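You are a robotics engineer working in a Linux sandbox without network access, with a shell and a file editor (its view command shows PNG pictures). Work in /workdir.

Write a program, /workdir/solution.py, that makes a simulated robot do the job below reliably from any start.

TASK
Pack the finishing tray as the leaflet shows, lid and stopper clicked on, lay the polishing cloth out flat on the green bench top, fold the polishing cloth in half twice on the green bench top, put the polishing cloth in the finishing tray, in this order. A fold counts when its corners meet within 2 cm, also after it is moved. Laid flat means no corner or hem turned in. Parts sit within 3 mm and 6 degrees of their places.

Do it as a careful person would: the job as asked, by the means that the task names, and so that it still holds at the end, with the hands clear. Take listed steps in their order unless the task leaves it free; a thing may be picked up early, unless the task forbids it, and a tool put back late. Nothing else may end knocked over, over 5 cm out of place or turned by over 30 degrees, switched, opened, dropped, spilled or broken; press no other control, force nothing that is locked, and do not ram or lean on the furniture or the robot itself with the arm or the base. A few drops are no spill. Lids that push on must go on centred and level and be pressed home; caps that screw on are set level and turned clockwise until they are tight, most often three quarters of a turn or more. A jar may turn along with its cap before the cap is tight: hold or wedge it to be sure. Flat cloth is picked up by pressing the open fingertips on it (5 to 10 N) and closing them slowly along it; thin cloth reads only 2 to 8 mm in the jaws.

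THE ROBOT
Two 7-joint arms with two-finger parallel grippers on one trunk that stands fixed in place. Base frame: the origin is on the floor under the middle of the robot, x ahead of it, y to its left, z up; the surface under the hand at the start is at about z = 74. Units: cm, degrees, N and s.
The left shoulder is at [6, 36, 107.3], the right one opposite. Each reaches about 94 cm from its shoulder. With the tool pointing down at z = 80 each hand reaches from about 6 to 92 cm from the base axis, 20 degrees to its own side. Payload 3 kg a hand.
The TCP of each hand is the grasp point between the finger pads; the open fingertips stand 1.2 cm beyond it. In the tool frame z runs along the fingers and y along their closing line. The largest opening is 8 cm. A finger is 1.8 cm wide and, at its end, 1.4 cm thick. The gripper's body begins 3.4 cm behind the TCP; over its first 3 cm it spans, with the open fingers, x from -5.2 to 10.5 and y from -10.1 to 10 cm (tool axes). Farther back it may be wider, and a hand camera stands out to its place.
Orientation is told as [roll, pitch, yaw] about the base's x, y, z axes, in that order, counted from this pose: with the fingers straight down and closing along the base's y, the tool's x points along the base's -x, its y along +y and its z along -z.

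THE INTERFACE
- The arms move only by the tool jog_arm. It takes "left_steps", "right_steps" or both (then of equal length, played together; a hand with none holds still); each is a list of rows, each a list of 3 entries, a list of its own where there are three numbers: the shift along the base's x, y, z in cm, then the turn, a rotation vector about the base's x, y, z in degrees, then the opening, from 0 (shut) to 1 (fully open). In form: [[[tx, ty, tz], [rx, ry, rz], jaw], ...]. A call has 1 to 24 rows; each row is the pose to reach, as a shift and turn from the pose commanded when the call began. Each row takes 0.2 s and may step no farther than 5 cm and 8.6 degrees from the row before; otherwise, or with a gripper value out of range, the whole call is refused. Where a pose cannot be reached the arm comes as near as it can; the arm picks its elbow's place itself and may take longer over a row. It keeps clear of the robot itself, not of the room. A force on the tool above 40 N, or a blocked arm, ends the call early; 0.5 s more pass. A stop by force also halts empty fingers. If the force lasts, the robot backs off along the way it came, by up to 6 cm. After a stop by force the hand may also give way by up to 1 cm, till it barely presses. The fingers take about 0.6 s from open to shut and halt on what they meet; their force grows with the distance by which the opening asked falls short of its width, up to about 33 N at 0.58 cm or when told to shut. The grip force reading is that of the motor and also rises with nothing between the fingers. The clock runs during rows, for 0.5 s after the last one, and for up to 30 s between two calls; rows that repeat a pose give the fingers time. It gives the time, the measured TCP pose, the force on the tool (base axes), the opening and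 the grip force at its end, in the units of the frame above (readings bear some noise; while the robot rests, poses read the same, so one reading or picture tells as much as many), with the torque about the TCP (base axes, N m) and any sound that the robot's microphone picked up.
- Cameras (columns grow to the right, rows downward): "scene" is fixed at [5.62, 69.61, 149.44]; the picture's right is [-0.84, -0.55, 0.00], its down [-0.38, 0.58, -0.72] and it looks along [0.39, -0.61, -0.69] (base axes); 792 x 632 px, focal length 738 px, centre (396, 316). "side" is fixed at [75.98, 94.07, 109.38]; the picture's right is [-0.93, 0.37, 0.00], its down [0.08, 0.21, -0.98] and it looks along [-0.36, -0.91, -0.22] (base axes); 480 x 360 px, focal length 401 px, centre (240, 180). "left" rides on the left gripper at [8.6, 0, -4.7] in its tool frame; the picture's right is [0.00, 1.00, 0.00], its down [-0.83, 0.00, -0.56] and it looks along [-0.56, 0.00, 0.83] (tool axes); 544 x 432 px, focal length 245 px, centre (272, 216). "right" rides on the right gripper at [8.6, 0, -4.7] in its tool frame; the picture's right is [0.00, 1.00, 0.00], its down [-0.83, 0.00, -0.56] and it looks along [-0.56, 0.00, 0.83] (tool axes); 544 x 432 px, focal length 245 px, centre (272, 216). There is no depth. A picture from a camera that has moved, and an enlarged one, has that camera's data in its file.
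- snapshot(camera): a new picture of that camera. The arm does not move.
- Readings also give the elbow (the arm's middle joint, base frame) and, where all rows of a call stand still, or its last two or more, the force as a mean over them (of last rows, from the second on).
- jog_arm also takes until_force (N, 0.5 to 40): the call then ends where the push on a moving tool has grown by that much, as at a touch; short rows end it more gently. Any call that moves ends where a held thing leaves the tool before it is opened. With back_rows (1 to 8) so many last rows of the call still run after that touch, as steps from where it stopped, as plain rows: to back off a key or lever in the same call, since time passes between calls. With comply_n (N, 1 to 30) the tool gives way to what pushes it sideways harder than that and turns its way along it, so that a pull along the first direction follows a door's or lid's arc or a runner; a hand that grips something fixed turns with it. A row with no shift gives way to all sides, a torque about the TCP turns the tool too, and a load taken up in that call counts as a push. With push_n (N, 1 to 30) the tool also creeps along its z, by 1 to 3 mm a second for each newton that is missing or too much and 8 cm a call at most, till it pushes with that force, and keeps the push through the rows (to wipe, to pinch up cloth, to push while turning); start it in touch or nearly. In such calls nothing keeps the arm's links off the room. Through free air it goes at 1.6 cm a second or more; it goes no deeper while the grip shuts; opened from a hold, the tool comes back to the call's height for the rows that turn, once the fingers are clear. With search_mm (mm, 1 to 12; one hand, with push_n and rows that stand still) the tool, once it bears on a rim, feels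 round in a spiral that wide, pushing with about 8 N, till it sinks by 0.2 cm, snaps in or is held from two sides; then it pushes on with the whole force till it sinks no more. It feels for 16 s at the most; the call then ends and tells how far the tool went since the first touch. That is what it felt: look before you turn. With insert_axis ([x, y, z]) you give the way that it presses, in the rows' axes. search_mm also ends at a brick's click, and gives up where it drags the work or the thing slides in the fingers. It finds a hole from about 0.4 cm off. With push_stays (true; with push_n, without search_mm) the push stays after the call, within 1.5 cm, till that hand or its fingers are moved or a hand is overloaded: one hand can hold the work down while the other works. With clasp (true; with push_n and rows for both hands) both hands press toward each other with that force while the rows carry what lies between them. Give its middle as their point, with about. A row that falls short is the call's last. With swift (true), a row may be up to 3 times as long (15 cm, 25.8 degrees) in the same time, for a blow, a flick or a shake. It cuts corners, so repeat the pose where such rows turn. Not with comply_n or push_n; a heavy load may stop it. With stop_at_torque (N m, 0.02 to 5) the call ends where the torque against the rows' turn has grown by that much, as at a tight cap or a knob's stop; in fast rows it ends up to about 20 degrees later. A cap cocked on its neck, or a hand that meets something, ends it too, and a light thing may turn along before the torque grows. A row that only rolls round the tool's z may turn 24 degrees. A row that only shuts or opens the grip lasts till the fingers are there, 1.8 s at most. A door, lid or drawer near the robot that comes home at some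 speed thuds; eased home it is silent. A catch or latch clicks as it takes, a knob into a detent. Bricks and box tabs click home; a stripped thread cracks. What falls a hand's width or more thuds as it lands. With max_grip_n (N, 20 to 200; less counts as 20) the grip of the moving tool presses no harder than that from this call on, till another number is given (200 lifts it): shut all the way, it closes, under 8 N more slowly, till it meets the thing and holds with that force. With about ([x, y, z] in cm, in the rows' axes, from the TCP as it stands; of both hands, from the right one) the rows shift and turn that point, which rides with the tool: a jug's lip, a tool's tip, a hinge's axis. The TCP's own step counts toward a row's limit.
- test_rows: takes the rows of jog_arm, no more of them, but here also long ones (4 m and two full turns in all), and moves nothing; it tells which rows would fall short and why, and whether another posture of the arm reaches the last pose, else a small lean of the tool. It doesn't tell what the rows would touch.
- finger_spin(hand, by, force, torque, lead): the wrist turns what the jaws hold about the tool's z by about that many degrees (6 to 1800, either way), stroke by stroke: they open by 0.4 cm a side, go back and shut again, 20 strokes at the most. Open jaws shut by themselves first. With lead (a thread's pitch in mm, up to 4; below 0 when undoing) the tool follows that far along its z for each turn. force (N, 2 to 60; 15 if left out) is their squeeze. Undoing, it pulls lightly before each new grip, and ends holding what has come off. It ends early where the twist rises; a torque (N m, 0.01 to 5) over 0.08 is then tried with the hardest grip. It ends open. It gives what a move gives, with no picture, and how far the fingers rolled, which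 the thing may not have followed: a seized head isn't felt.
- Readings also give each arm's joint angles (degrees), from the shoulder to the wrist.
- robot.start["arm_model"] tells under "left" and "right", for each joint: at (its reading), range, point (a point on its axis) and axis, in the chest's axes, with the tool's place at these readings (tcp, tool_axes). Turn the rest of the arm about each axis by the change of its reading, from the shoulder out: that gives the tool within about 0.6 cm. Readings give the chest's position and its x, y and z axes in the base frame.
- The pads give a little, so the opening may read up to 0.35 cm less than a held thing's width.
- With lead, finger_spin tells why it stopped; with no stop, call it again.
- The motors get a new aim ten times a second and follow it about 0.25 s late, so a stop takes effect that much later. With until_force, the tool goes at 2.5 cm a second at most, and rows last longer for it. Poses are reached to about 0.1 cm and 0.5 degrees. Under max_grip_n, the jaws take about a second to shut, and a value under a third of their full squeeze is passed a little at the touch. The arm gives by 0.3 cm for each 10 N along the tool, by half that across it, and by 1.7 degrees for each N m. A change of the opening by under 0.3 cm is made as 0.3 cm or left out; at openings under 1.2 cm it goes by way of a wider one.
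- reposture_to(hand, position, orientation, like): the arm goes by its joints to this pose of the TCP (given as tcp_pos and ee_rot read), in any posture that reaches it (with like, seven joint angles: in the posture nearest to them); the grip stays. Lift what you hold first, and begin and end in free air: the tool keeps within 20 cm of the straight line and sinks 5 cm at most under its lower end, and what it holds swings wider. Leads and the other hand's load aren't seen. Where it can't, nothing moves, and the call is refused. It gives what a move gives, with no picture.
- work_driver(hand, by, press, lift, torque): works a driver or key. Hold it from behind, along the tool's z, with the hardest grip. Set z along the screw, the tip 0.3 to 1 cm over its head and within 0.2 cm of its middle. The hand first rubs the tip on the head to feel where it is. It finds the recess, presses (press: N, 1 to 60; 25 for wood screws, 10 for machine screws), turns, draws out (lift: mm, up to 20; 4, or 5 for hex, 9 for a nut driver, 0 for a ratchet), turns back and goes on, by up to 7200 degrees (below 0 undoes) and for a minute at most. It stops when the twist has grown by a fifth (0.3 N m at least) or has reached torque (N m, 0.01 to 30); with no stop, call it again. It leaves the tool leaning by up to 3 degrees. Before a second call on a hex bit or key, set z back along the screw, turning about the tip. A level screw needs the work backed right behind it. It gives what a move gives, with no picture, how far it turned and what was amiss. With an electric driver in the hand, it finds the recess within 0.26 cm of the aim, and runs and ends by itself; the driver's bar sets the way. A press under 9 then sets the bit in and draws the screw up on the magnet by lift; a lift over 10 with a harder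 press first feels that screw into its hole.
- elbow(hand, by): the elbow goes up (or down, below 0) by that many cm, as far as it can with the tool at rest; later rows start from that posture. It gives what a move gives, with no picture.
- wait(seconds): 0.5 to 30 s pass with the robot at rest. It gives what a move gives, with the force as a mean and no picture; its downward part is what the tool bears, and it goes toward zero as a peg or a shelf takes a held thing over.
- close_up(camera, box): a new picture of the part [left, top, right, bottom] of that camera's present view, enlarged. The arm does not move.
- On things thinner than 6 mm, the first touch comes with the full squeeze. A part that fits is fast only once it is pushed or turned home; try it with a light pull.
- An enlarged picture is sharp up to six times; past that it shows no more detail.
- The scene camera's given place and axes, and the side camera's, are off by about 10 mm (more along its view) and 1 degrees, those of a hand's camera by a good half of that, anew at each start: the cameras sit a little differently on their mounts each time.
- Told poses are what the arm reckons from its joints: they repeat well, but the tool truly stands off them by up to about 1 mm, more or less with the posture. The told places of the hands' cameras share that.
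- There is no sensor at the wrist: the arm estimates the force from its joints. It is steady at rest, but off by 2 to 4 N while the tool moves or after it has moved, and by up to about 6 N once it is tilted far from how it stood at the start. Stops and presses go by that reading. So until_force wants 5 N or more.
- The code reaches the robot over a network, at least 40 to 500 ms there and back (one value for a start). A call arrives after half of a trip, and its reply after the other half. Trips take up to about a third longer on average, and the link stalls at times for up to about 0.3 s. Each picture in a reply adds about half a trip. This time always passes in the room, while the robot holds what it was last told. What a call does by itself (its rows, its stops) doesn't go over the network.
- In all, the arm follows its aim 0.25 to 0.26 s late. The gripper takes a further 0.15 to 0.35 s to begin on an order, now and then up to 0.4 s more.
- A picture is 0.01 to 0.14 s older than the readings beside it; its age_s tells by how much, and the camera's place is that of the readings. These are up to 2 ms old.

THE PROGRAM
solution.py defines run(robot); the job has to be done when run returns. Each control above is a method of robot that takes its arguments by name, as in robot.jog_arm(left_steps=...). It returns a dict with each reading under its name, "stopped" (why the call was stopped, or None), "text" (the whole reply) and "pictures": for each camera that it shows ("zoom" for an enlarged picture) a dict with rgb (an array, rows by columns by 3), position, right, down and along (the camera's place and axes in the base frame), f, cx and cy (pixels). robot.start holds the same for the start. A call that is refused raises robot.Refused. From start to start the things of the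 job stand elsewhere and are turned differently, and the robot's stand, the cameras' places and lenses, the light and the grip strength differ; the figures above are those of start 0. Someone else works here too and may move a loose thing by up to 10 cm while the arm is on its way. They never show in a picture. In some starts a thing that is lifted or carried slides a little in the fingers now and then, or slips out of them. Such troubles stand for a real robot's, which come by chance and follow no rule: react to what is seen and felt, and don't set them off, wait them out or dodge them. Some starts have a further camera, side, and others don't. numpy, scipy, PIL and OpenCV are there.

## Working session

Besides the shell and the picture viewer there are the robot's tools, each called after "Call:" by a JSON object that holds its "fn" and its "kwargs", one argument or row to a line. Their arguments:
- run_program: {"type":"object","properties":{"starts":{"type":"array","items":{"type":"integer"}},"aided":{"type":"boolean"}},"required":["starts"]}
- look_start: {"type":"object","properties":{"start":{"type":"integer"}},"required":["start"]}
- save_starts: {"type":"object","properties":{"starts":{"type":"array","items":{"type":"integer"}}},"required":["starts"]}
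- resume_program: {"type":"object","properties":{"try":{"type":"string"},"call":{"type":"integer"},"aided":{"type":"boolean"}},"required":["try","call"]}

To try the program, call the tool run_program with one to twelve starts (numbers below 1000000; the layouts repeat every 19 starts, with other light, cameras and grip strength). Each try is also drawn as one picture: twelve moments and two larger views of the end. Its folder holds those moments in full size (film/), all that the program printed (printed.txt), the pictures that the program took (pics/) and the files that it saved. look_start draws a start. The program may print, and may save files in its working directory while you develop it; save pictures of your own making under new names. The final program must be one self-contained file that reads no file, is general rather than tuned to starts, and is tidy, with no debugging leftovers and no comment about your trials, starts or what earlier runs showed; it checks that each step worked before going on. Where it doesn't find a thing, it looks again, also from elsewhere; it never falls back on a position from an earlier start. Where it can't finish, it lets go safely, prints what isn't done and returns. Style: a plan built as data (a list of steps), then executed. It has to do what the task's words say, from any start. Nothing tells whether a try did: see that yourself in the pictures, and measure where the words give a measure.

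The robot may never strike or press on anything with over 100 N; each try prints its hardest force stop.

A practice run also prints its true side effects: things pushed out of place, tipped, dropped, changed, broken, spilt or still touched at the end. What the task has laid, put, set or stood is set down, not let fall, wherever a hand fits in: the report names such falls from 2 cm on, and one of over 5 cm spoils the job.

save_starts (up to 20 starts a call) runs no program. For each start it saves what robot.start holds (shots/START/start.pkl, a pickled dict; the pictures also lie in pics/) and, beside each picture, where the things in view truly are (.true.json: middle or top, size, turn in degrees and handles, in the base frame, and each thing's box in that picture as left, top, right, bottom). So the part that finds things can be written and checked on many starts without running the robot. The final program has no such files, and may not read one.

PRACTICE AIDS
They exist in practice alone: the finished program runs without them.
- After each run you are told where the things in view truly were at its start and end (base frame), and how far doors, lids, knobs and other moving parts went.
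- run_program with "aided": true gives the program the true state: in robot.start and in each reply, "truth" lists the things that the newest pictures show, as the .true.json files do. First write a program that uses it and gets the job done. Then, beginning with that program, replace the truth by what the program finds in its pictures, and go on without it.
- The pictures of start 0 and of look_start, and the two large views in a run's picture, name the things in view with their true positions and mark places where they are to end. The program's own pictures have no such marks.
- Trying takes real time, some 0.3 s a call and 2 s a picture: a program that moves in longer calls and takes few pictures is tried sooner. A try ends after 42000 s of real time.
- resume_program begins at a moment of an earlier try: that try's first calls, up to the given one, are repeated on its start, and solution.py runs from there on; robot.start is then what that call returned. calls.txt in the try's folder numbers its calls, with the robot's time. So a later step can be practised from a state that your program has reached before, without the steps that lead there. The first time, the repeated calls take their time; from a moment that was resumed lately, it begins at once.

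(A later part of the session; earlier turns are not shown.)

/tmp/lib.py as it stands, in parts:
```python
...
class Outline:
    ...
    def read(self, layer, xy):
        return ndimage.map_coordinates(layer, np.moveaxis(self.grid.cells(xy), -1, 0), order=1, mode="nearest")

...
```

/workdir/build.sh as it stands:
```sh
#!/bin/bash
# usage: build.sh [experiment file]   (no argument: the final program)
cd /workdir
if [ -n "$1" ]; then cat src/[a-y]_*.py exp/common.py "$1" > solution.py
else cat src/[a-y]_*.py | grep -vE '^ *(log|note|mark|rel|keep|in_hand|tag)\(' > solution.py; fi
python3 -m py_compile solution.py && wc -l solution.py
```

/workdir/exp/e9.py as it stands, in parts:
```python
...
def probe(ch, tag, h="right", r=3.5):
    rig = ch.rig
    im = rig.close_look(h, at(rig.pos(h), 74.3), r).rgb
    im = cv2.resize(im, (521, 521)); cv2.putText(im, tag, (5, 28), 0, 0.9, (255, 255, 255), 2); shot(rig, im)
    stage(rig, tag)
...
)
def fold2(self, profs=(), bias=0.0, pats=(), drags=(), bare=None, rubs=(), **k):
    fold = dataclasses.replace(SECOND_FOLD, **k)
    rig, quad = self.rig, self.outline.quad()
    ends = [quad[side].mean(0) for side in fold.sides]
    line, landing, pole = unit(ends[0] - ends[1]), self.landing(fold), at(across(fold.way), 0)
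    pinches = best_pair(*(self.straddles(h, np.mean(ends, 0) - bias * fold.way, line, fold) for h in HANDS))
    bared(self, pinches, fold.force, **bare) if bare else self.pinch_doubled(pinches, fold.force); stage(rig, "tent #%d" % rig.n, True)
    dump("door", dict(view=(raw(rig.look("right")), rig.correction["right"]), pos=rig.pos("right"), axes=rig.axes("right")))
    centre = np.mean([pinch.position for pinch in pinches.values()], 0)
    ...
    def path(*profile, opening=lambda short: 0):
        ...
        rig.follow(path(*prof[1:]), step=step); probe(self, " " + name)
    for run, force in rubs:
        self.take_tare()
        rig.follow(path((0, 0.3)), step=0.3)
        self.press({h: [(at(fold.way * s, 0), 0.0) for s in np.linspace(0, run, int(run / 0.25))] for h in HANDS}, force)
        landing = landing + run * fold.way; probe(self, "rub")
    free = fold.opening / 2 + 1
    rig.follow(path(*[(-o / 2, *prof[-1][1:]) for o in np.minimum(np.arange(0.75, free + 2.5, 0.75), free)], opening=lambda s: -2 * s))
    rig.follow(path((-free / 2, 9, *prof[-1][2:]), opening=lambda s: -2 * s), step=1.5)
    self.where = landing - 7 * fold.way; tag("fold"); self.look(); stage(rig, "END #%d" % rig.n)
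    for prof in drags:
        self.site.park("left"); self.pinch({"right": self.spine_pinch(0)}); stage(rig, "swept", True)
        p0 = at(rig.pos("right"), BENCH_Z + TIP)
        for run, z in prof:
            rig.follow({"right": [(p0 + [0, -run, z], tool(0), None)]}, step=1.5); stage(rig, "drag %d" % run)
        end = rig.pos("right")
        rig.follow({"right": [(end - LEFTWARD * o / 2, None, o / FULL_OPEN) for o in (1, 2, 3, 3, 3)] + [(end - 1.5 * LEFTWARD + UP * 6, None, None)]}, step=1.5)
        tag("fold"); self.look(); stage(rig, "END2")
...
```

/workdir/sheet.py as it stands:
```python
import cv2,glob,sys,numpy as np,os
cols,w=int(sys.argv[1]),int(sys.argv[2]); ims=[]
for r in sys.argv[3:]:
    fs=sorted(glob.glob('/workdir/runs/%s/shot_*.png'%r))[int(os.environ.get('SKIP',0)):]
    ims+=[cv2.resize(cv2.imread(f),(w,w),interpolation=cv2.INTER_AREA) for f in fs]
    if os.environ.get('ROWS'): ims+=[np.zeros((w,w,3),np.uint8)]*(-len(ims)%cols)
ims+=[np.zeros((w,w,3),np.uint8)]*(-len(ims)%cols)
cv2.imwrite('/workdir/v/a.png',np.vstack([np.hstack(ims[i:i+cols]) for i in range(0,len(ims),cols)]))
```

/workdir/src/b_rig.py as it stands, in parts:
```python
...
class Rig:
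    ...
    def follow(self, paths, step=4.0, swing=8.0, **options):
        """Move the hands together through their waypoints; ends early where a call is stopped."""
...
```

Call:
{"fn": "resume_program", "kwargs": {
  "try": "163_start3",
  "call": 446,
  "aided": true
}}

```text
start 3: the program ran to its end; ended at 1168 s after 54 calls; force stops 0; side effects: none; picture: runs/165_start3/film.png
truly, at the start (base frame, cm): wax tin middle [41.2, 6.1, 76.0], turned 160.0 degrees; teak oil bottle middle [45.6, 40.6, 78.1], turned 82.0 degrees; cork rubbing block middle [51.9, 17.8, 75.8], turned -124.0 degrees; wax tin lid middle [42.4, 29.3, 74.6], turned 56.0 degrees; bottle stopper middle [53.4, 28.2, 75.2], turned 14.0 degrees; polishing cloth middle [76.8, 24.9, 76.0], its own corners [[70.1, 29.3, 74.1], [67.7, 19.9, 74.3], [84.4, 24.3, 74.2], [84.1, 32.9, 74.7]], 23% lying open; green bench top top [63.5, -5.0, 74.0], turned -90.0 degrees; finishing tray top [48.5, -38.0, 74.6], turned -90.0 degrees; leaflet middle [79.2, -12.7, 87.3], turned -92.0 degrees; finishing tray middle [52.0, -38.0, 75.4], turned -90.0 degrees
truly, at the end (base frame, cm): wax tin middle [63.2, -30.4, 77.2], turned 131.0 degrees; teak oil bottle middle [63.2, -38.4, 79.3], turned 28.0 degrees; cork rubbing block middle [63.2, -45.8, 77.0], turned -90.0 degrees; wax tin lid middle [63.2, -30.4, 79.0], turned -55.0 degrees; bottle stopper middle [63.2, -38.4, 83.4], turned -16.0 degrees; polishing cloth middle [47.2, -10.7, 74.4], its own corners [[39.0, -2.6, 74.1], [38.1, -5.7, 74.1], [38.2, -4.9, 74.1], [38.7, -3.5, 74.1]], 25% lying open; green bench top top [63.5, -5.0, 74.0], turned -90.0 degrees; finishing tray top [48.5, -38.0, 74.6], turned -90.0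 degrees; finishing tray middle [52.0, -38.0, 75.4], turned -90.0 degrees
```

Call:
{"fn": "resume_program", "kwargs": {
  "try": "164_start7",
  "call": 330,
  "aided": true
}}

```text
start 7: the program ran to its end; ended at 821 s after 54 calls; force stops 0; side effects: none; picture: runs/166_start7/film.png
truly, at the start (base frame, cm): wax tin middle [29.3, -3.5, 76.0], turned -31.0 degrees; teak oil bottle middle [46.2, 30.6, 78.1], turned -26.0 degrees; cork rubbing block middle [35.7, 16.3, 75.8], turned -70.0 degrees; wax tin lid middle [26.8, 17.4, 74.6], turned 5.0 degrees; bottle stopper middle [38.8, -3.5, 75.2], turned 30.0 degrees; polishing cloth middle [60.0, 20.0, 75.9], its own corners [[54.3, 25.5, 74.1], [48.6, 17.0, 74.4], [67.7, 13.7, 74.1], [64.4, 28.4, 74.1]], 25% lying open; green bench top top [48.5, -10.0, 74.0], turned -90.0 degrees; finishing tray top [33.5, -43.0, 74.6], turned -90.0 degrees; leaflet middle [66.1, -18.1, 87.3], turned -93.0 degrees; finishing tray middle [37.0, -43.0, 75.4], turned -90.0 degrees
truly, at the end (base frame, cm): wax tin middle [48.0, -36.0, 77.2], turned -39.0 degrees; teak oil bottle middle [47.8, -43.9, 79.3], turned -72.0 degrees; cork rubbing block middle [47.7, -51.1, 77.0], turned -92.0 degrees; wax tin lid middle [48.0, -36.0, 79.0], turned 8.0 degrees; bottle stopper middle [47.8, -43.9, 83.4], turned -6.0 degrees; polishing cloth middle [32.7, 1.4, 74.3], its own corners [[24.7, 9.4, 75.1], [24.7, 9.6, 74.4], [24.8, 9.5, 74.1], [24.7, 8.0, 74.1]], 26% lying open; green bench top top [48.5, -10.0, 74.0], turned -90.0 degrees; finishing tray top [33.2, -43.2, 74.6], turned -91.0 degrees
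```

```bash
cd /workdir; for r in $(ls runs | tail -2); do echo == $r; grep -E "pinched|STAGE|TROUBLE|touch|joints|UNW|repos|limit" runs/$r/log.txt | cut -c1-220; done; SKIP=1 ROWS=1 python3 sheet.py 6 330 $(ls runs | tail -2)
```

```text
== 165_start3
joints left [153.6, -42.9, -105.4, 101.7, -33.1, 77.0, -123.6]
#9 reposture_to t=1076 (3s) l [54.44, 1.16, 100.88] [0, -12, 179] w4.55 F[-0.4, -1.2, 0.8] e0  
UNWOUND left [32.8, 17.3, 1.1, 103.1, 6.9, 69.8, -150.2]
joints right [-7.3, -31.4, 49.9, 154.2, 21.7, 36.9, 25.3]
#10 reposture_to t=1079 (2s) r [39.81, -10.23, 100.93] [0, -16, -1] w4.60 F[-0.9, -0.6, -0.2] e5  
UNWOUND right [61.8, -22.8, -22.9, 153.6, -31.3, 39.5, 63.5]
joints [35.7, 39.4, 1.4, 93.0, 7.0, 57.5, -148.4] [61.1, 12.8, -21.4, 145.8, -30.6, 11.8, 71.3]
pinched 0.23 0.22
pinched 0.23 0.34
STAGE tent #25   dy [ 11.8 -11.4 -12.   11.7] dx [ 0.1  0.  -0.7  0.5] z [0.3 1.2 0.1 0.1] spread 23.8
STAGE hang       dy [ 2.2 -2.2 -1.7  1.6] dx [-0.6  0.5  0.   0. ] z [2.2 3.2 2.2 1.8] spread 4.6
STAGE  now       dy [ 1.4 -1.4 -0.5  0.5] dx [ 0.4 -0.4 -0.3  0.1] z [0.1 0.1 0.1 0.1] spread 2.9
STAGE rub        dy [ 1.5 -1.4 -0.6  0.6] dx [ 0.5 -0.4 -0.3  0.2] z [0.1 0.1 0.1 0.1] spread 3.0
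STAGE rub        dy [ 1.5 -1.4 -0.6  0.6] dx [ 0.5 -0.3 -0.3  0.2] z [0.1 0.1 0.1 0.1] spread 3.0
STAGE END #52    dy [ 1.6 -1.5 -0.7  0.7] dx [ 0.5 -0.4 -0.3  0.2] z [0.1 0.1 0.1 0.1] spread 3.2
== 166_start7
joints left [-56.9, 71.4, 105.2, 132.2, -54.2, 90.8, -102.8]
#9 reposture_to t=723 (3s) l [41.83, 11.56, 101.01] [0, -12, 180] w4.62 F[0.8, 0.9, -1.7] e-0  
UNWOUND left [31.8, -9.5, 0.0, 137.2, 7.3, 62.7, -152.3]
joints right [-78.7, 26.1, 141.5, 150.4, -35.2, 51.0, 87.8]
#10 reposture_to t=728 (3s) r [26.98, -0.25, 101.0] [0, -12, 0] w4.60 F[-1.2, -1.8, -0.5] e1  
UNWOUND right [66.7, -20.9, -4.2, 151.9, -17.3, 44.7, 74.5]
joints [33.3, 16.7, 3.1, 131.6, 9.6, 42.0, -151.6] [63.2, 11.7, -3.4, 143.6, -27.9, 21.1, 85.6]
pinched 0.23 0.21
pinched 0.23 0.46
STAGE tent #25   dy [ 11.6  12.  -12.3 -11.3] dx [-0.3  0.1  0.1  0.1] z [0.8 0.1 0.1 0.2] spread 24.3
STAGE hang       dy [ 1.1  0.3 -0.6 -0.9] dx [-0.1 -0.2 -0.2  0.4] z [1.8 1.  0.9 2. ] spread 2.0
STAGE  now       dy [ 0.2  0.5  0.4 -1.1] dx [-0.1  0.   0.1  0. ] z [1.1 0.4 0.1 0.1] spread 1.6
STAGE rub        dy [ 0.3  0.5  0.4 -1.2] dx [-0.  -0.   0.1 -0. ] z [1.  0.4 0.1 0.1] spread 1.7
STAGE rub        dy [ 0.2  0.5  0.4 -1.2] dx [-0.1 -0.1  0.1  0.1] z [1.  0.4 0.1 0.1] spread 1.7
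STAGE END #52    dy [ 0.3  0.5  0.4 -1.1] dx [-0.  -0.   0.1 -0. ] z [1.1 0.4 0.1 0.1] spread 1.7
```

View /workdir/v/a.png

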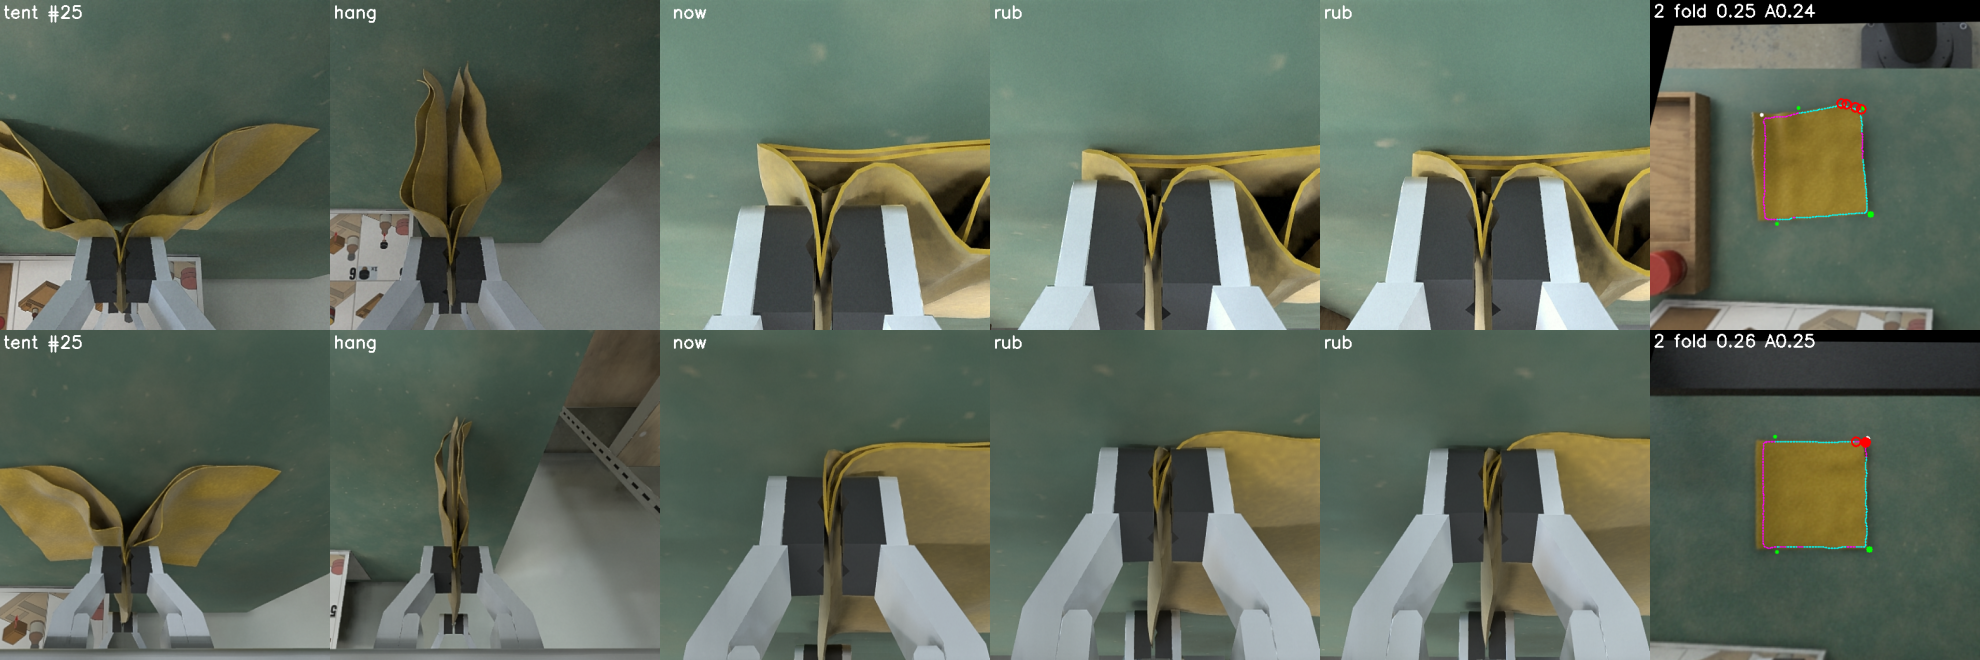

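```bash
cd /workdir && cat > variants.txt <<'E'
[("134_start7",dict(profs=[("now",.8,1.6)],drags=d)) for d in ([[(2,4.5),(8,5),(14,4.5),(18,2.5),(21,.8)]], [[(0,4),(-2,8),(-6,12),(-9,14),(-3,12),(4,7),(9,2.5),(12,.8)]])]
E
echo 0 > variant.txt
```

```text
(no output)
```

Call:
{"fn": "resume_program", "kwargs": {
  "try": "166_start7",
  "call": 330,
  "aided": true
}}

```text
start 7: the program ran to its end; ended at 864 s after 79 calls; force stops 0; side effects: none; picture: runs/167_start7/film.png
truly, at the start (base frame, cm): wax tin middle [29.3, -3.5, 76.0], turned -31.0 degrees; teak oil bottle middle [46.2, 30.6, 78.1], turned -26.0 degrees; cork rubbing block middle [35.7, 16.3, 75.8], turned -70.0 degrees; wax tin lid middle [26.8, 17.4, 74.6], turned 5.0 degrees; bottle stopper middle [38.8, -3.5, 75.2], turned 30.0 degrees; polishing cloth middle [60.0, 20.0, 75.9], its own corners [[54.3, 25.5, 74.1], [48.6, 17.0, 74.4], [67.7, 13.7, 74.1], [64.4, 28.4, 74.1]], 25% lying open; green bench top top [48.5, -10.0, 74.0], turned -90.0 degrees; finishing tray top [33.5, -43.0, 74.6], turned -90.0 degrees; leaflet middle [66.1, -18.1, 87.3], turned -93.0 degrees; finishing tray middle [37.0, -43.0, 75.4], turned -90.0 degrees
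truly, at the end (base frame, cm): wax tin middle [48.0, -36.0, 77.2], turned -39.0 degrees; teak oil bottle middle [47.8, -43.9, 79.3], turned -72.0 degrees; cork rubbing block middle [47.7, -51.1, 77.0], turned -92.0 degrees; wax tin lid middle [48.0, -36.0, 79.0], turned 8.0 degrees; bottle stopper middle [47.8, -43.9, 83.4], turned -6.0 degrees; polishing cloth middle [34.6, -13.5, 74.8], its own corners [[25.4, -6.9, 75.3], [30.5, -3.1, 75.4], [29.7, -4.7, 74.1], [25.0, -7.8, 74.6]], 29% lying open; green bench top top [48.5, -10.0, 74.0], turned -90.0 degrees; finishing tray top [33.2, -43.2, 74.6], turned -91.0 degrees
```

Call:
{"fn": "resume_program", "kwargs": {
  "try": "166_start7",
  "call": 330,
  "aided": true
}}

```text
start 7: the program ran to its end; ended at 846 s after 79 calls; force stops 0; side effects: none; picture: runs/168_start7/film.png
truly, at the start (base frame, cm): wax tin middle [29.3, -3.5, 76.0], turned -31.0 degrees; teak oil bottle middle [46.2, 30.6, 78.1], turned -26.0 degrees; cork rubbing block middle [35.7, 16.3, 75.8], turned -70.0 degrees; wax tin lid middle [26.8, 17.4, 74.6], turned 5.0 degrees; bottle stopper middle [38.8, -3.5, 75.2], turned 30.0 degrees; polishing cloth middle [60.0, 20.0, 75.9], its own corners [[54.3, 25.5, 74.1], [48.6, 17.0, 74.4], [67.7, 13.7, 74.1], [64.4, 28.4, 74.1]], 25% lying open; green bench top top [48.5, -10.0, 74.0], turned -90.0 degrees; finishing tray top [33.5, -43.0, 74.6], turned -90.0 degrees; leaflet middle [66.1, -18.1, 87.3], turned -93.0 degrees; finishing tray middle [37.0, -43.0, 75.4], turned -90.0 degrees
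truly, at the end (base frame, cm): wax tin middle [48.0, -36.0, 77.2], turned -39.0 degrees; teak oil bottle middle [47.8, -43.9, 79.3], turned -72.0 degrees; cork rubbing block middle [47.7, -51.1, 77.0], turned -92.0 degrees; wax tin lid middle [48.0, -36.0, 79.0], turned 8.0 degrees; bottle stopper middle [47.8, -43.9, 83.4], turned -6.0 degrees; polishing cloth middle [33.2, -5.9, 74.3], its own corners [[25.4, 2.2, 75.2], [25.3, 2.4, 74.3], [25.5, 2.3, 74.1], [25.5, 1.2, 74.1]], 26% lying open; green bench top top [48.5, -10.0, 74.0], turned -90.0 degrees; finishing tray top [33.2, -43.2, 74.6], turned -91.0 degrees
```

```bash
cd /workdir; for r in $(ls runs | tail -2); do echo == $r; grep -E "pinched|STAGE|TROUBLE|limit" runs/$r/log.txt | cut -c1-220; done; SKIP=1 ROWS=1 python3 sheet.py 6 330 $(ls runs | tail -2)
```

```text
== 167_start7
pinched 0.23 0.21
pinched 0.23 0.21
pinched 0.23 0.21
STAGE tent #30   dy [ 11.2  12.5 -12.3 -11.5] dx [-0.7  1.5 -0.3 -0.4] z [0.4 0.1 0.1 0.2] spread 24.9
STAGE hang       dy [ 1.8  3.2 -5.9  1. ] dx [-3.8  3.9  1.2 -1.4] z [2.3 0.1 0.1 2.7] spread 9.5
STAGE  now       dy [ 0.1  3.2 -1.3 -1.9] dx [-2.5  3.5  1.9 -3. ] z [1.2 1.7 0.1 0.5] spread 8.4
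STAGE END #49    dy [-0.   3.2 -1.2 -1.9] dx [-2.4  3.4  2.  -2.9] z [1.1 1.6 0.1 0.4] spread 8.3
pinched 0.19
STAGE swept      dy [-0.2  3.  -1.1 -1.8] dx [-2.3  3.3  1.8 -2.8] z [1.3 1.6 0.1 0.6] spread 7.8
STAGE drag 2     dy [-0.8  3.   0.2 -2.3] dx [-2.4  3.2  2.  -2.8] z [1.  0.6 0.1 0.5] spread 8.0
STAGE drag 8     dy [-0.9  3.   0.2 -2.4] dx [-2.4  3.2  2.1 -2.9] z [1.  0.4 0.1 0.5] spread 8.1
STAGE drag 14    dy [-0.8  3.   0.2 -2.3] dx [-2.4  3.2  2.1 -2.8] z [1.  0.5 0.1 0.5] spread 8.0
STAGE drag 18    dy [-0.8  2.8  0.1 -2.2] dx [-2.2  3.1  1.9 -2.8] z [1.2 0.6 0.1 0.6] spread 7.7
STAGE drag 21    dy [-1.2  2.6  0.8 -2.2] dx [-2.2  2.8  2.  -2.7] z [1.4 1.4 0.1 0.7] spread 7.3
STAGE END2       dy [-1.3  2.5  0.9 -2.2] dx [-2.2  2.9  2.1 -2.6] z [1.3 1.4 0.1 0.6] spread 7.3
== 168_start7
pinched 0.23 0.21
pinched 0.23 0.44
STAGE tent #25   dy [ 12.1  12.2 -12.5 -11.8] dx [-0.2 -0.2  0.2  0.2] z [0.9 0.1 0.1 0.2] spread 24.7
STAGE hang       dy [ 1.1  0.4 -0.7 -0.8] dx [-0.2 -0.1 -0.   0.3] z [1.6 1.1 0.9 1.9] spread 2.0
STAGE  now       dy [ 0.2  0.4  0.3 -1. ] dx [-0.  -0.   0.2 -0.1] z [1.1 0.4 0.1 0.1] spread 1.6
STAGE END #44    dy [ 0.2  0.4  0.3 -1. ] dx [-0.  -0.   0.2 -0.1] z [1.1 0.4 0.1 0.1] spread 1.6
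pinched 0.27
STAGE swept      dy [ 0.1  0.4  0.3 -0.9] dx [-0.  -0.   0.2 -0.1] z [1.1 0.4 0.1 0.1] spread 1.4
STAGE drag 0     dy [ 0.1  0.4  0.3 -0.9] dx [-0.  -0.   0.2 -0.1] z [1.1 0.4 0.1 0.1] spread 1.4
STAGE drag -2    dy [ 0.2  0.5  0.4 -0.9] dx [-0.  -0.   0.2 -0.1] z [1.2 0.4 0.1 0.1] spread 1.6
STAGE drag -6    dy [ 0.4  0.4  0.3 -1. ] dx [-0.  -0.   0.2 -0.1] z [1.1 0.2 0.1 0.1] spread 1.7
STAGE drag -9    dy [ 0.8  0.4  0.3 -1.4] dx [-0.2 -0.1  0.1  0.2] z [0.1 0.1 0.1 0.7] spread 2.3
STAGE drag -3    dy [ 0.8  0.4  0.3 -1.7] dx [-0.2 -0.1  0.   0.1] z [0.7 0.1 0.1 0.2] spread 2.6
STAGE drag 4     dy [ 0.6  0.4  0.4 -1.3] dx [-0.1 -0.   0.1  0.1] z [1.  0.2 0.1 0.1] spread 2.1
STAGE drag 9     dy [ 0.3  0.3  0.3 -1. ] dx [-0.1 -0.1  0.1  0.1] z [1.1 0.3 0.1 0.1] spread 1.7
STAGE drag 12    dy [ 0.2  0.4  0.3 -0.9] dx [-0.1 -0.1  0.1  0.1] z [1.1 0.3 0.1 0.1] spread 1.5
STAGE END2       dy [ 0.2  0.4  0.3 -0.8] dx [-0.  -0.1  0.1  0.1] z [1.2 0.3 0.1 0.1] spread 1.5
```

```bash
cd /workdir && cat > /tmp/e.py <<'E'
s=open('exp/e9.py').read()
s=s.replace("rubs=(), **k","rubs=(), topple=(), **k")
s=s.replace('''    rig.follow(path((-free / 2, 9, *prof[-1][2:]), opening=lambda s: -2 * s), step=1.5)
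''','''    run = 0
    for run, z in topple:
        rig.follow(path((-free / 2 - run, z), opening=lambda s: free), step=0.3); probe(self, "top %.1f" % run)
    rig.follow(path((-free / 2 - run, 9, *prof[-1][2:]), opening=lambda s: free), step=1.5)
''')
open('exp/e9.py','w').write(s)
E
PYTHONPATH=. python3 /tmp/e.py; cat > variants.txt <<'E'
[(f,dict(profs=[("now",.8,1.6)],topple=t)) for t in ([(0,.9),(1.2,.9),(2.2,.5),(3.2,.3)],) for f in ("134_start3","134_start7")]
E
echo 0 > variant.txt; ./build.sh exp/e9.py
```

```text
2489 solution.py
```

Call:
{"fn": "resume_program", "kwargs": {
  "try": "165_start3",
  "call": 446,
  "aided": true
}}

```text
start 3: the program ran to its end; ended at 1202 s after 63 calls; force stops 0; side effects: none; picture: runs/169_start3/film.png
truly, at the start (base frame, cm): wax tin middle [41.2, 6.1, 76.0], turned 160.0 degrees; teak oil bottle middle [45.6, 40.6, 78.1], turned 82.0 degrees; cork rubbing block middle [51.9, 17.8, 75.8], turned -124.0 degrees; wax tin lid middle [42.4, 29.3, 74.6], turned 56.0 degrees; bottle stopper middle [53.4, 28.2, 75.2], turned 14.0 degrees; polishing cloth middle [76.8, 24.9, 76.0], its own corners [[70.1, 29.3, 74.1], [67.7, 19.9, 74.3], [84.4, 24.3, 74.2], [84.1, 32.9, 74.7]], 23% lying open; green bench top top [63.5, -5.0, 74.0], turned -90.0 degrees; finishing tray top [48.5, -38.0, 74.6], turned -90.0 degrees; leaflet middle [79.2, -12.7, 87.3], turned -92.0 degrees; finishing tray middle [52.0, -38.0, 75.4], turned -90.0 degrees
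truly, at the end (base frame, cm): wax tin middle [63.2, -30.4, 77.2], turned 131.0 degrees; teak oil bottle middle [63.2, -38.4, 79.3], turned 28.0 degrees; cork rubbing block middle [63.2, -45.8, 77.0], turned -90.0 degrees; wax tin lid middle [63.2, -30.4, 79.0], turned -55.0 degrees; bottle stopper middle [63.2, -38.4, 83.4], turned -16.0 degrees; polishing cloth middle [47.6, -6.4, 74.5], its own corners [[39.1, 1.0, 74.1], [41.1, -3.4, 74.0], [43.5, 1.9, 74.1], [39.8, 2.0, 74.1]], 26% lying open; green bench top top [63.5, -5.0, 74.0], turned -90.0 degrees; finishing tray top [48.5, -38.0, 74.6], turned -90.0 degrees; finishing tray middle [52.0, -38.0, 75.4], turned -90.0 degrees
```

Call:
{"fn": "resume_program", "kwargs": {
  "try": "168_start7",
  "call": 330,
  "aided": true
}}

```text
start 7: the program ran to its end; ended at 812 s after 58 calls; force stops 0; side effects: none; picture: runs/170_start7/film.png
truly, at the start (base frame, cm): wax tin middle [29.3, -3.5, 76.0], turned -31.0 degrees; teak oil bottle middle [46.2, 30.6, 78.1], turned -26.0 degrees; cork rubbing block middle [35.7, 16.3, 75.8], turned -70.0 degrees; wax tin lid middle [26.8, 17.4, 74.6], turned 5.0 degrees; bottle stopper middle [38.8, -3.5, 75.2], turned 30.0 degrees; polishing cloth middle [60.0, 20.0, 75.9], its own corners [[54.3, 25.5, 74.1], [48.6, 17.0, 74.4], [67.7, 13.7, 74.1], [64.4, 28.4, 74.1]], 25% lying open; green bench top top [48.5, -10.0, 74.0], turned -90.0 degrees; finishing tray top [33.5, -43.0, 74.6], turned -90.0 degrees; leaflet middle [66.1, -18.1, 87.3], turned -93.0 degrees; finishing tray middle [37.0, -43.0, 75.4], turned -90.0 degrees
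truly, at the end (base frame, cm): wax tin middle [48.0, -36.0, 77.2], turned -39.0 degrees; teak oil bottle middle [47.8, -43.9, 79.3], turned -72.0 degrees; cork rubbing block middle [47.7, -51.1, 77.0], turned -92.0 degrees; wax tin lid middle [48.0, -36.0, 79.0], turned 8.0 degrees; bottle stopper middle [47.8, -43.9, 83.4], turned -6.0 degrees; polishing cloth middle [32.8, 5.1, 74.3], its own corners [[24.4, 12.4, 75.1], [24.9, 13.6, 74.4], [24.9, 13.3, 74.1], [24.6, 11.5, 74.1]], 27% lying open; green bench top top [48.5, -10.0, 74.0], turned -90.0 degrees; finishing tray top [33.2, -43.2, 74.6], turned -91.0 degrees
```

```bash
cd /workdir; for r in $(ls runs | tail -2); do echo == $r; grep -E "pinched|STAGE|TROUBLE|limit" runs/$r/log.txt | cut -c1-220; done; SKIP=2 ROWS=1 python3 sheet.py 7 280 $(ls runs | tail -2)
```

```text
== 169_start3
pinched 0.39 0.22
pinched 0.39 0.24
pinched 0.39 0.21
STAGE tent #30   dy [ 10.1  -9.3 -11.   10.3] dx [ 0.4 -0.6 -1.1  1.4] z [0.3 1.1 0.2 0.1] spread 21.4
STAGE hang       dy [ 2.3 -3.  -1.3  1.9] dx [-0.9  0.   1.1 -0.4] z [2.7 5.3 1.8 2.2] spread 6.0
STAGE  now       dy [ 1.5 -4.1  1.3  1.4] dx [-1.4 -0.1  2.6 -1.2] z [0.1 0.  0.1 0.1] spread 6.0
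STAGE top 0.0    dy [ 1.5 -4.1  1.3  1.4] dx [-1.4  0.1  2.6 -1.3] z [0.1 0.  0.1 0.1] spread 6.0
STAGE top 1.2    dy [ 1.3 -4.1  1.3  1.4] dx [-1.6  0.1  2.6 -1.2] z [0.1 0.  0.1 0.1] spread 6.0
STAGE top 2.2    dy [ 0.8 -3.8  1.4  1.6] dx [-1.7  0.2  2.6 -1.1] z [0.1 0.  0.1 0.1] spread 5.8
STAGE top 3.2    dy [ 0.6 -3.8  1.5  1.6] dx [-1.8  0.2  2.6 -1.1] z [0.1 0.  0.1 0.1] spread 5.8
STAGE END #61    dy [ 0.6 -3.8  1.5  1.6] dx [-1.8  0.2  2.6 -1.1] z [0.1 0.  0.1 0.1] spread 5.8
== 170_start7
pinched 0.23 0.21
pinched 0.23 0.34
STAGE tent #25   dy [ 10.8  11.1 -11.8 -10. ] dx [-0.   0.3 -0.1 -0.2] z [0.9 0.1 0.1 0.1] spread 22.9
STAGE hang       dy [ 1.5  0.5 -1.  -0.9] dx [-0.1  0.1 -0.1  0. ] z [1.9 1.1 1.  2.7] spread 2.7
STAGE  now       dy [ 0.4  0.6  0.3 -1.5] dx [-0.1  0.1  0.1 -0.2] z [1.  0.4 0.1 0.1] spread 2.1
STAGE top 0.0    dy [ 0.4  0.7  0.4 -1.4] dx [ 0.   0.1  0.1 -0.2] z [1.1 0.4 0.1 0.1] spread 2.1
STAGE top 1.2    dy [ 0.2  0.8  0.5 -1.4] dx [ 0.   0.1  0.1 -0.2] z [1.1 0.4 0.1 0.1] spread 2.2
STAGE top 2.2    dy [-0.2  0.9  0.6 -1.3] dx [-0.2  0.2  0.2 -0.1] z [1.1 0.4 0.1 0.1] spread 2.2
STAGE top 3.2    dy [-0.3  0.9  0.6 -1.3] dx [-0.3  0.2  0.2 -0.1] z [1.1 0.4 0.1 0.1] spread 2.2
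STAGE END #56    dy [-0.3  0.9  0.6 -1.2] dx [-0.3  0.2  0.2 -0.1] z [1.1 0.4 0.1 0.1] spread 2.1
```

View /workdir/v/a.png

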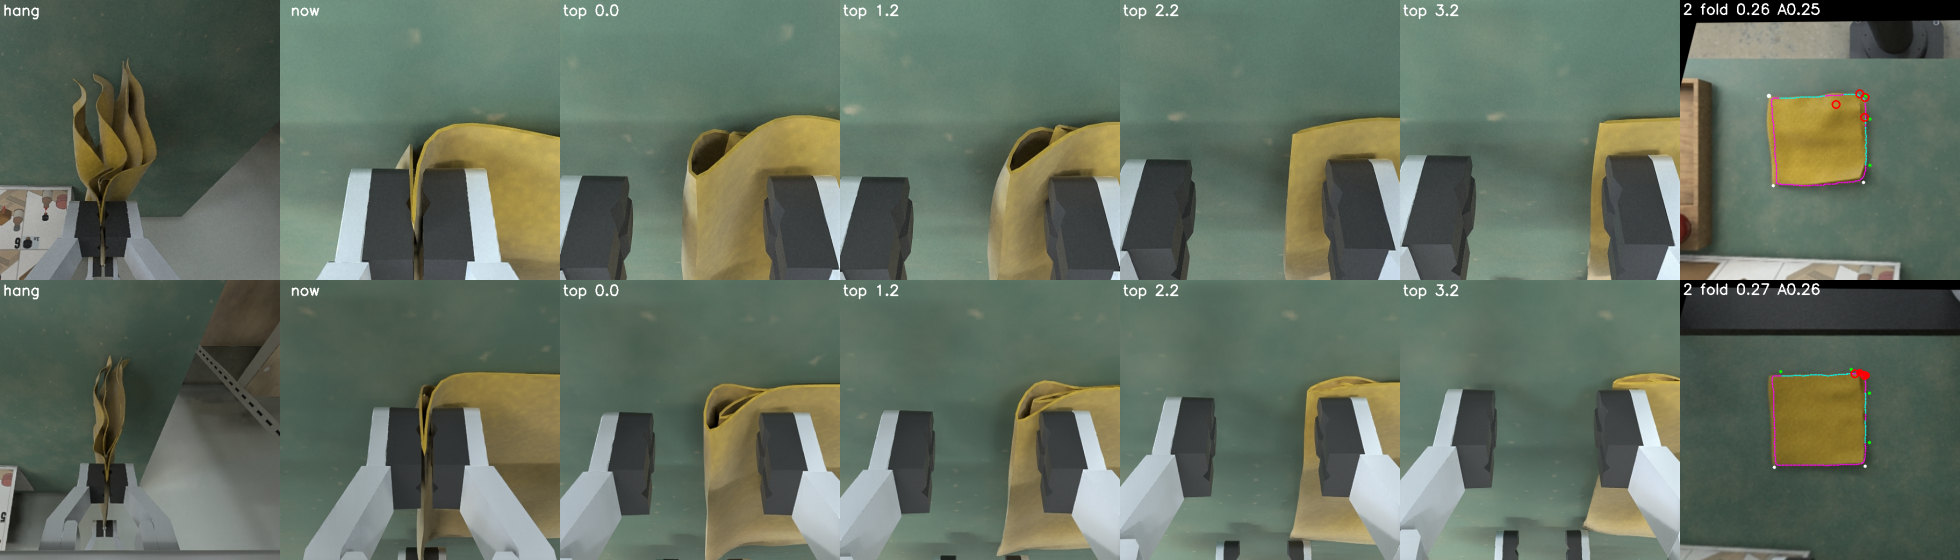

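```bash
cd /workdir && for d in 1 2 3 4 5 6 7 8 9; do echo "== src_old$d"; ls src_old$d | tr '\n' ' '; echo; grep -h -A1 -E "def .*(fold|stow|straddl|doubled|sweep)" src_old$d/*.py | grep -v '^--' | cut -c1-170; done; ls -t exp | head -80 | tr '\n' ' '
```

```text
== src_old1
a_head.py b_rig.py c_see.py d_parts.py e_bench.py f_pack.py g_sheet.py h_cloth.py i_fold.py 
    def fold_once(self, outline, opening):
        corners, bay = outline.quad(), self.site.tray.point(CLOTH_BAY)
    def fold_again(self, outline, opening):
        corners, bay = outline.quad(), self.site.tray.point(CLOTH_BAY)
    def stow(self, outline, inside=1.5, z=0.9, w=7.0):
        rig, site, way = self.rig, self.site, np.array([0.0, -1.0])
== src_old2
a_head.py b_rig.py c_see.py d_parts.py e_bench.py f_pack.py g_sheet.py h_cloth.py i_fold.py 
    def fold_once(self, outline, opening=4.3):
        corners, bay = outline.quad(), self.site.tray.point(CLOTH_BAY)
    def fold_again(self, outline, opening=5.6):
        corners, bay = outline.quad(), self.site.tray.point(CLOTH_BAY)
    def stow(self, outline, inside=1.5, z=0.9, w=7.0):
        rig, site, way = self.rig, self.site, np.array([0.0, -1.0])
== src_old3
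a_head.py b_rig.py c_see.py d_parts.py e_bench.py f_pack.py g_sheet.py h_cloth.py i_fold.py 
    def fold_once(self, opening=4.3):
        outline = self.outline
    def fold_again(self, opening=5.6):
        outline = self.outline
    def stow(self, inside=1.5, z=0.9, w=7.0):
        outline = self.outline
== src_old4
a_head.py b_rig.py c_see.py d_parts.py e_bench.py f_pack.py g_sheet.py h_cloth.py i_fold.py 
    def fold_once(self, opening=4.3):
        outline = self.outline
    def fold_again(self, opening=5.6):
        outline = self.outline
    def stow(self, inside=1.5, z=0.9, w=7.0):
        outline = self.outline
== src_old5
a_head.py b_rig.py c_see.py d_parts.py e_bench.py f_pack.py g_sheet.py h_cloth.py i_fold.py j_plan.py 
    def check_size(self, size, fold, allowance=0.0):
        """Corners that do not meet make the folded cloth larger by half their distance."""
    def straddle(self, hand, middle, line, fold):
        """A pinch across the crease, where that meets the cloth's edge."""
    def landing(self, fold):
        """Where the crease is to come down, so that the hands have room for the step after."""
    def fold(self, fold):
        """Pinch up a ridge along the middle, lift it, and lay both halves down behind it."""
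    def stow(self):
        """Draw the folded cloth by its spine over the rim and into the tray's bay."""
== src_old6
a_head.py b_rig.py c_see.py d_parts.py e_bench.py f_pack.py g_sheet.py h_cloth.py i_fold.py j_plan.py 
    def check_size(self, size, fold, allowance=0.0):
        """Corners that do not meet make the folded cloth larger by half their distance."""
    def straddle(self, hand, middle, line, fold):
        """A pinch across the crease, where that meets the cloth's edge."""
    def landing(self, fold):
        """Where the crease is to come down, so that the hands have room for the step after."""
    def fold(self, fold):
        """Pinch up a ridge along the middle, lift it, and lay both halves down behind it."""
    def stow(self):
        """Draw the folded cloth by its spine over the rim and into the tray's bay."""
== src_old7
a_head.py b_rig.py c_see.py d_parts.py e_bench.py f_pack.py g_sheet.py h_cloth.py i_fold.py j_plan.py 
    def check_size(self, size, fold, allowance=0.0):
        """Corners that do not meet make the folded cloth larger by half their distance."""
    def straddles(self, hand, middle, line, fold):
        """Pinches across the crease, where that meets the cloth's edge."""
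    def landing(self, fold):
        """Where the crease is to come down, so that the hands have room for the step after."""
    def fold(self, fold):
        """Pinch up a ridge along the middle, lift it, and lay both halves down behind it."""
    def stow(self):
        """Draw the folded cloth by its spine over the rim and into the tray's bay."""
== src_old8
a_head.py b_rig.py c_see.py d_parts.py e_bench.py f_pack.py g_sheet.py h_cloth.py i_fold.py j_plan.py 
    def check_size(self, size, fold, allowance=0.0):
        """Corners that do not meet make the folded cloth larger by half their distance."""
    def straddles(self, hand, middle, line, fold):
        """Pinches across the crease, where that meets the cloth's edge."""
    def landing(self, fold):
        """Where the crease is to come down, so that the hands have room for the step after."""
    def fold(self, fold):
        """Pinch up a ridge along the middle, lift it, and lay both halves down behind it."""
    def stow(self):
        """Draw the folded cloth by its spine over the rim and into the tray's bay."""
== src_old9
a_head.py b_rig.py c_see.py d_parts.py e_bench.py f_pack.py g_sheet.py h_cloth.py i_fold.py j_plan.py 
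    def check_size(self, size, fold):
        """Corners that do not meet make the folded cloth larger by half their distance."""
    def straddles(self, hand, middle, line, fold):
        """Pinches across the crease, where that meets the cloth's edge."""
    def landing(self, fold):
        """Where the crease is to come down, so that the hands have room for the step after."""
    def pinch_doubled(self, pinches, force):
        """Pinch up both layers at both ends of the crease; whether the hands hold them.
    def fold(self, fold):
        """Pinch up a ridge along the middle, lift it, and lay both halves down behind it."""
    def stow(self):
        """Draw the folded cloth by its spine over the rim and into the tray's bay."""
e9.py common.py e8.py f1.py e7.py e6.py e5.py c2.py e4.py e2.py e3.py e1.py c1.py s3.py s2.py s1.py g3.py g2.py g1.py c14.py c12.py c13.py c11.py c10.py c8.py c9.py c7.py c6.py c5.py c4.py c3.py 
```

```bash
cd /workdir && cat src/g_sheet.py
```

```text
# ---------------------------------------------------------------- the cloth's shape

CLOTH_SIDE = 33.3
SPACING = 0.25
LOW = 0.65
CORNERS = np.array([[-1.0, -1.0], [1.0, -1.0], [1.0, 1.0], [-1.0, 1.0]])


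def smoothed(image, sigma):
    return cv2.GaussianBlur(image, (0, 0), sigma)


def cloth_pixels(view):
    """Masks of the cloth, with its deep folds and sheen, and of all that is cloth or bench."""
    masks, brush = colours(view), np.ones((7, 7), np.uint8)
    cloth = masks["yellow"] | (cv2.morphologyEx(masks["yellow"].astype(np.uint8), cv2.MORPH_CLOSE, brush) > 0) & ~masks["green"]
    either = cv2.morphologyEx((cloth | masks["green"]).astype(np.uint8), cv2.MORPH_CLOSE, brush)
    return cloth.astype(np.float32), (cv2.erode(either, brush) * clear_of_fingers(view)).astype(np.float32)


def relief(views, usable, grid):
    """The height over the bench at which the views agree best on the mottle, for each cell."""
    greys = [np.log(view.rgb[..., :2].astype(np.float32).mean(-1) + 8) for view in views]
    heights, scores = np.arange(-0.5, 4.0, 0.1), []
    for height in heights:
        points, details = grid.points(BENCH_Z + height), []
        for view, grey, mask in zip(views, greys, usable):
            layers = view.sample(np.dstack([grey * mask, mask]), points)
            fine, coarse = smoothed(layers, 1.0), smoothed(layers, 4.0)
            detail = (fine[..., 0] / (fine[..., 1] + 1e-4) - coarse[..., 0] / (coarse[..., 1] + 1e-4)) * layers[..., 1]
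            details.append(detail / np.sqrt(smoothed(detail ** 2, 5.0) + 1e-5))
        scores.append(smoothed(sum(details) ** 2 - sum(detail ** 2 for detail in details), 5.0))
    return heights[np.argmax(scores, 0)]


def extent(points):
    """The sides of the smallest rectangle round these points: the one nearer to the base's x, then the other."""
    _, sides, angle = cv2.minAreaRect(np.asarray(points, np.float32))
    return np.array(sides if abs(wrap(angle, 180)) < 45 else sides[::-1])


@dataclass(eq=False)
class Anchor:
    """A point of the edge to lift the cloth by, and how much it looks like a corner and like a hem (0 to 1)."""
    point: np.ndarray
    inward: np.ndarray
    angle: float
    corner: float
    hem: float


class Outline:
    """The cloth's edge on the bench, anticlockwise from above, and its height, from several views."""

    def __init__(self, views, site):
        grid = Grid(site.bench[0] - 4, site.bench[1] + 4, 0.125)
        points = grid.points(BENCH_Z + 0.1)
        cloth, usable = zip(*map(cloth_pixels, views))
        seen = np.array([view.sample(clear_of_fingers(view).astype(np.float32), points) > 0.99 for view in views])
        hits = np.array([view.sample(mask, points) > 0.5 for view, mask in zip(views, cloth)]) & seen
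        common = ndimage.binary_opening((hits == seen).all(0) & seen.any(0), np.ones((3, 3)))
        common &= np.all((points[..., :2] > site.bench[0] - 2) & (points[..., :2] < site.bench[1] + 2), -1)
        labels, _ = ndimage.label(common)
        sizes = np.bincount(labels[site.open_bench(points) & common], minlength=1)
        if sizes.max() * grid.cell ** 2 < 60:
            raise Trouble("the cloth is not in sight")
        mask = ndimage.binary_fill_holes(labels == sizes.argmax())
        self.area = mask.sum() * grid.cell ** 2
        self.openness = self.area / CLOTH_SIDE ** 2
        self.centre = grid.world(np.argwhere(mask).mean(0))
        loop = max(cv2.findContours(mask.astype(np.uint8), cv2.RETR_EXTERNAL, cv2.CHAIN_APPROX_NONE)[0], key=len)
        loop = ndimage.gaussian_filter1d(grid.world(loop[:, 0, ::-1]), 1.5, 0, mode="wrap")
        loop = loop if cv2.contourArea(loop.astype(np.float32), True) > 0 else loop[::-1]
        loop = np.vstack([loop, loop[:1]])
        run = np.r_[0, np.cumsum(np.linalg.norm(np.diff(loop, axis=0), axis=1))]
        self.edge = np.column_stack([np.interp(np.arange(0, run[-1], SPACING), run, loop[:, k]) for k in (0, 1)])

        self.grid = Grid(self.edge.min(0) - 5, self.edge.max(0) + 5, 0.15)
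        cells = self.grid.points(BENCH_Z)
        depth = (ndimage.distance_transform_edt(mask) - ndimage.distance_transform_edt(~mask)) * grid.cell
        self.depths = ndimage.map_coordinates(depth, np.moveaxis(grid.cells(cells), -1, 0), order=1, mode="nearest")
        self.heights = relief(views, usable, self.grid)
        self.heights -= np.median(self.heights[(self.depths < -2.5) & site.open_bench(cells, 2.0)])
        inward = across(self.ahead(0.5) - self.ahead(-0.5))
        self.raised = np.maximum(self.height(self.edge + 0.2 * inward), self.height(self.edge + 1.2 * inward) - 0.2)
        self.raised[~site.open_bench(self.edge, -0.3)] = 2 * LOW
        self.overhang = site.bench[0][0] + 0.3 - self.quad()[:, 0]

    def read(self, layer, xy):
        return ndimage.map_coordinates(layer, np.moveaxis(self.grid.cells(xy), -1, 0), order=1, mode="nearest")

    def height(self, xy):
        return self.read(self.heights, xy)

    def depth(self, xy):
        """How far inside the edge these points lie."""
        return self.read(self.depths, xy)

    def ahead(self, cm):
        return np.roll(self.edge, -int(round(cm / SPACING)), 0)

    def angles(self, near=0.75, far=3.5):
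        """The inner angle at each point of the edge, in degrees."""
        onward, back = self.ahead(far) - self.ahead(near), self.ahead(-far) - self.ahead(-near)
        return (bearing(back.T) - bearing(onward.T)) % 360

    def tips(self, widest):
        """Indices of the edge's convex points."""
        sharp = self.angles(0.0, 2.0)
        return np.flatnonzero((sharp == ndimage.minimum_filter1d(sharp, 21, mode="wrap")) & (sharp < widest))

    def corners(self):
        """Points that look like the cloth's own corners, as {index: likeness from 0 to 1}."""
        angles = self.angles()
        raised = ndimage.uniform_filter1d(self.raised, 25, mode="wrap")
        return {i: np.exp(-0.5 * ((angles[i] - 88) / 17) ** 2) / (1 + (raised[i] / LOW) ** 4) for i in self.tips(125.0)}

    def hems(self):
        """The first and last index of each straight stretch of the edge that lies flat, longest first."""
        count = len(self.edge)
        loop, lifted = np.vstack([self.edge] * 2), np.tile(self.raised > LOW, 2)
        runs = []
        for first in np.flatnonzero(~lifted[:count]):
            points = loop[first:first + int(1.1 * CLOTH_SIDE / SPACING)] - loop[first]
            chords = points / (np.linalg.norm(points, axis=1, keepdims=True) + 1e-9)
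            steps = np.arange(len(points))
            bow = np.abs(np.tril(across(chords) @ points.T)).max(1)
            share = np.cumsum(lifted[first + steps]) / (steps + 1)
            fits = (bow < 0.45 + 0.03 * steps * SPACING) & (share < 0.25) & ~lifted[first + steps]
            runs.append((first, first + steps[fits].max()))
        hems, taken = [], np.zeros(count, bool)
        for first, last in sorted(runs, key=lambda run: -np.linalg.norm(loop[run[1]] - loop[run[0]])):
            covered = np.arange(first, last) % count
            if len(covered) * SPACING > 6 and taken[covered].mean() < 0.3:
                taken[covered] = True
                hems.append((first, last % count))
        return hems

    def anchors(self):
        """The corners, the ends of the hems and the other tips of the edge."""
        corners, angles, found = self.corners(), self.angles(), []
        flat = ndimage.uniform_filter1d((self.raised < LOW).astype(float), 17, mode="wrap")
        inward = across(self.ahead(3.0) - self.ahead(-3.0))
        likely = sorted((i for i in corners if corners[i] > 0.3), key=corners.get, reverse=True)
        for i in [*likely, *np.ravel(self.hems()), *self.tips(150.0)]:
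            if all(np.linalg.norm(self.edge[i] - other.point) > 2.5 for other in found):
                found.append(Anchor(self.edge[i], unit(inward[i]), angles[i], corners.get(i, 0.0), min(2 * flat[i], 1.0)))
        return found

    def promise(self, first, second):
        """The share of the cloth that should lie open after it has been lifted by these two anchors."""
        span, both = np.linalg.norm(second.point - first.point), first.corner * second.corner
        gaps = np.linalg.norm(np.linspace(first.point, second.point, 20)[:, None] - self.edge, axis=-1)
        along_hem = np.mean((gaps.min(1) < 1.8) & (self.raised[gaps.argmin(1)] < LOW))
        along_edge = np.mean(gaps.min(1) < 1.8)
        by_chord = 0.22 + 0.006 * min(span, 36.0) + 0.05 * (first.hem + second.hem)
        if span > CLOTH_SIDE + 2:
            return by_chord - 0.02 * max(span - 38.0, 0.0)
        by_hem = 0.33 + 0.016 * span
        by_corners = 0.6 + 0.2 * along_edge * (span > CLOTH_SIDE - 5)
        gain = max(min(1.25 * along_hem, 1.0) ** 2 * (by_hem - by_chord), both * (by_corners - by_chord))
        return by_chord + gain + 0.04 * (first.corner + second.corner)

    def quad(self):
        """The four points of the edge that enclose the most: near right, far right, far left, near left."""
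        picks = [int(np.argmax(self.edge @ heading(a))) for a in (225, 315, 45, 135)]
        for k in list(range(4)) * 3:
            before, after = self.edge[picks[k - 1]], self.edge[picks[(k + 1) % 4]]
            picks[k] = int(np.argmax(self.edge @ across(before - after)))
        first = int(np.argmax((self.edge[picks] - self.centre) @ heading(225)))
        return self.edge[np.roll(picks, -first)]

    def rim(self, start, way):
        """Where the edge crosses the ray from this point inside."""
        offsets = self.edge - start
        return self.edge[np.argmin(np.abs(offsets @ across(way)) + 100 * (offsets @ way < 0))]

    def slack(self):
        """How far the worst of the four corners is from that of the taut square."""
        quad = self.quad()
        quad -= quad.mean(0)
        ideal = CORNERS * CLOTH_SIDE / 2
        spin = np.degrees(np.arctan2(np.sum(across(ideal) * quad), np.sum(ideal * quad)))
        return np.linalg.norm(quad - ideal @ turn(UP, spin)[:2, :2].T, axis=1).max()

    def lying_out(self):
        """For each point of the quad, whether it is one of the cloth's corners and rests on the bench."""
        angles, quad = self.angles(0.5, 2.5), self.quad()
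        sharp = self.edge[[i for i in self.tips(125.0) if 55 < angles[i] < 108]]
        low = (self.height(quad + 0.02 * (self.centre - quad)) < LOW + 0.1) & (self.overhang < 0)
        return low & [np.linalg.norm(sharp - corner, axis=1).min(initial=9) < 1.0 for corner in quad]

    def frame(self):
        """The corners of the smallest rectangle round the cloth, in the order of the quad."""
        box = cv2.boxPoints(cv2.minAreaRect(self.edge.astype(np.float32))).astype(float)
        return box[np.linalg.norm(self.quad()[:, None] - box, axis=-1).argmin(1)]

    def is_open(self):
        """Whether only waves and small ears keep the cloth from lying flat; a short side without waves is doubled."""
        quad, out = self.quad(), self.lying_out()
        for k in np.flatnonzero(out & np.roll(out, 1)):
            side = np.linspace(quad[k - 1], quad[k], 60) * 0.9 + self.centre * 0.1
            if np.linalg.norm(quad[k] - quad[k - 1]) < CLOTH_SIDE - 2 and self.height(side).max() < LOW + 0.2:
                return False
        out |= self.overhang > 0
        return self.openness > 0.82 and out.sum() > 1 and (out | (np.linalg.norm(self.frame() - quad, axis=1) < 4.5)).all()

    def is_flat(self):
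        return self.openness > 0.965 and self.slack() < 0.9 and self.overhang.max() < 1.0
```

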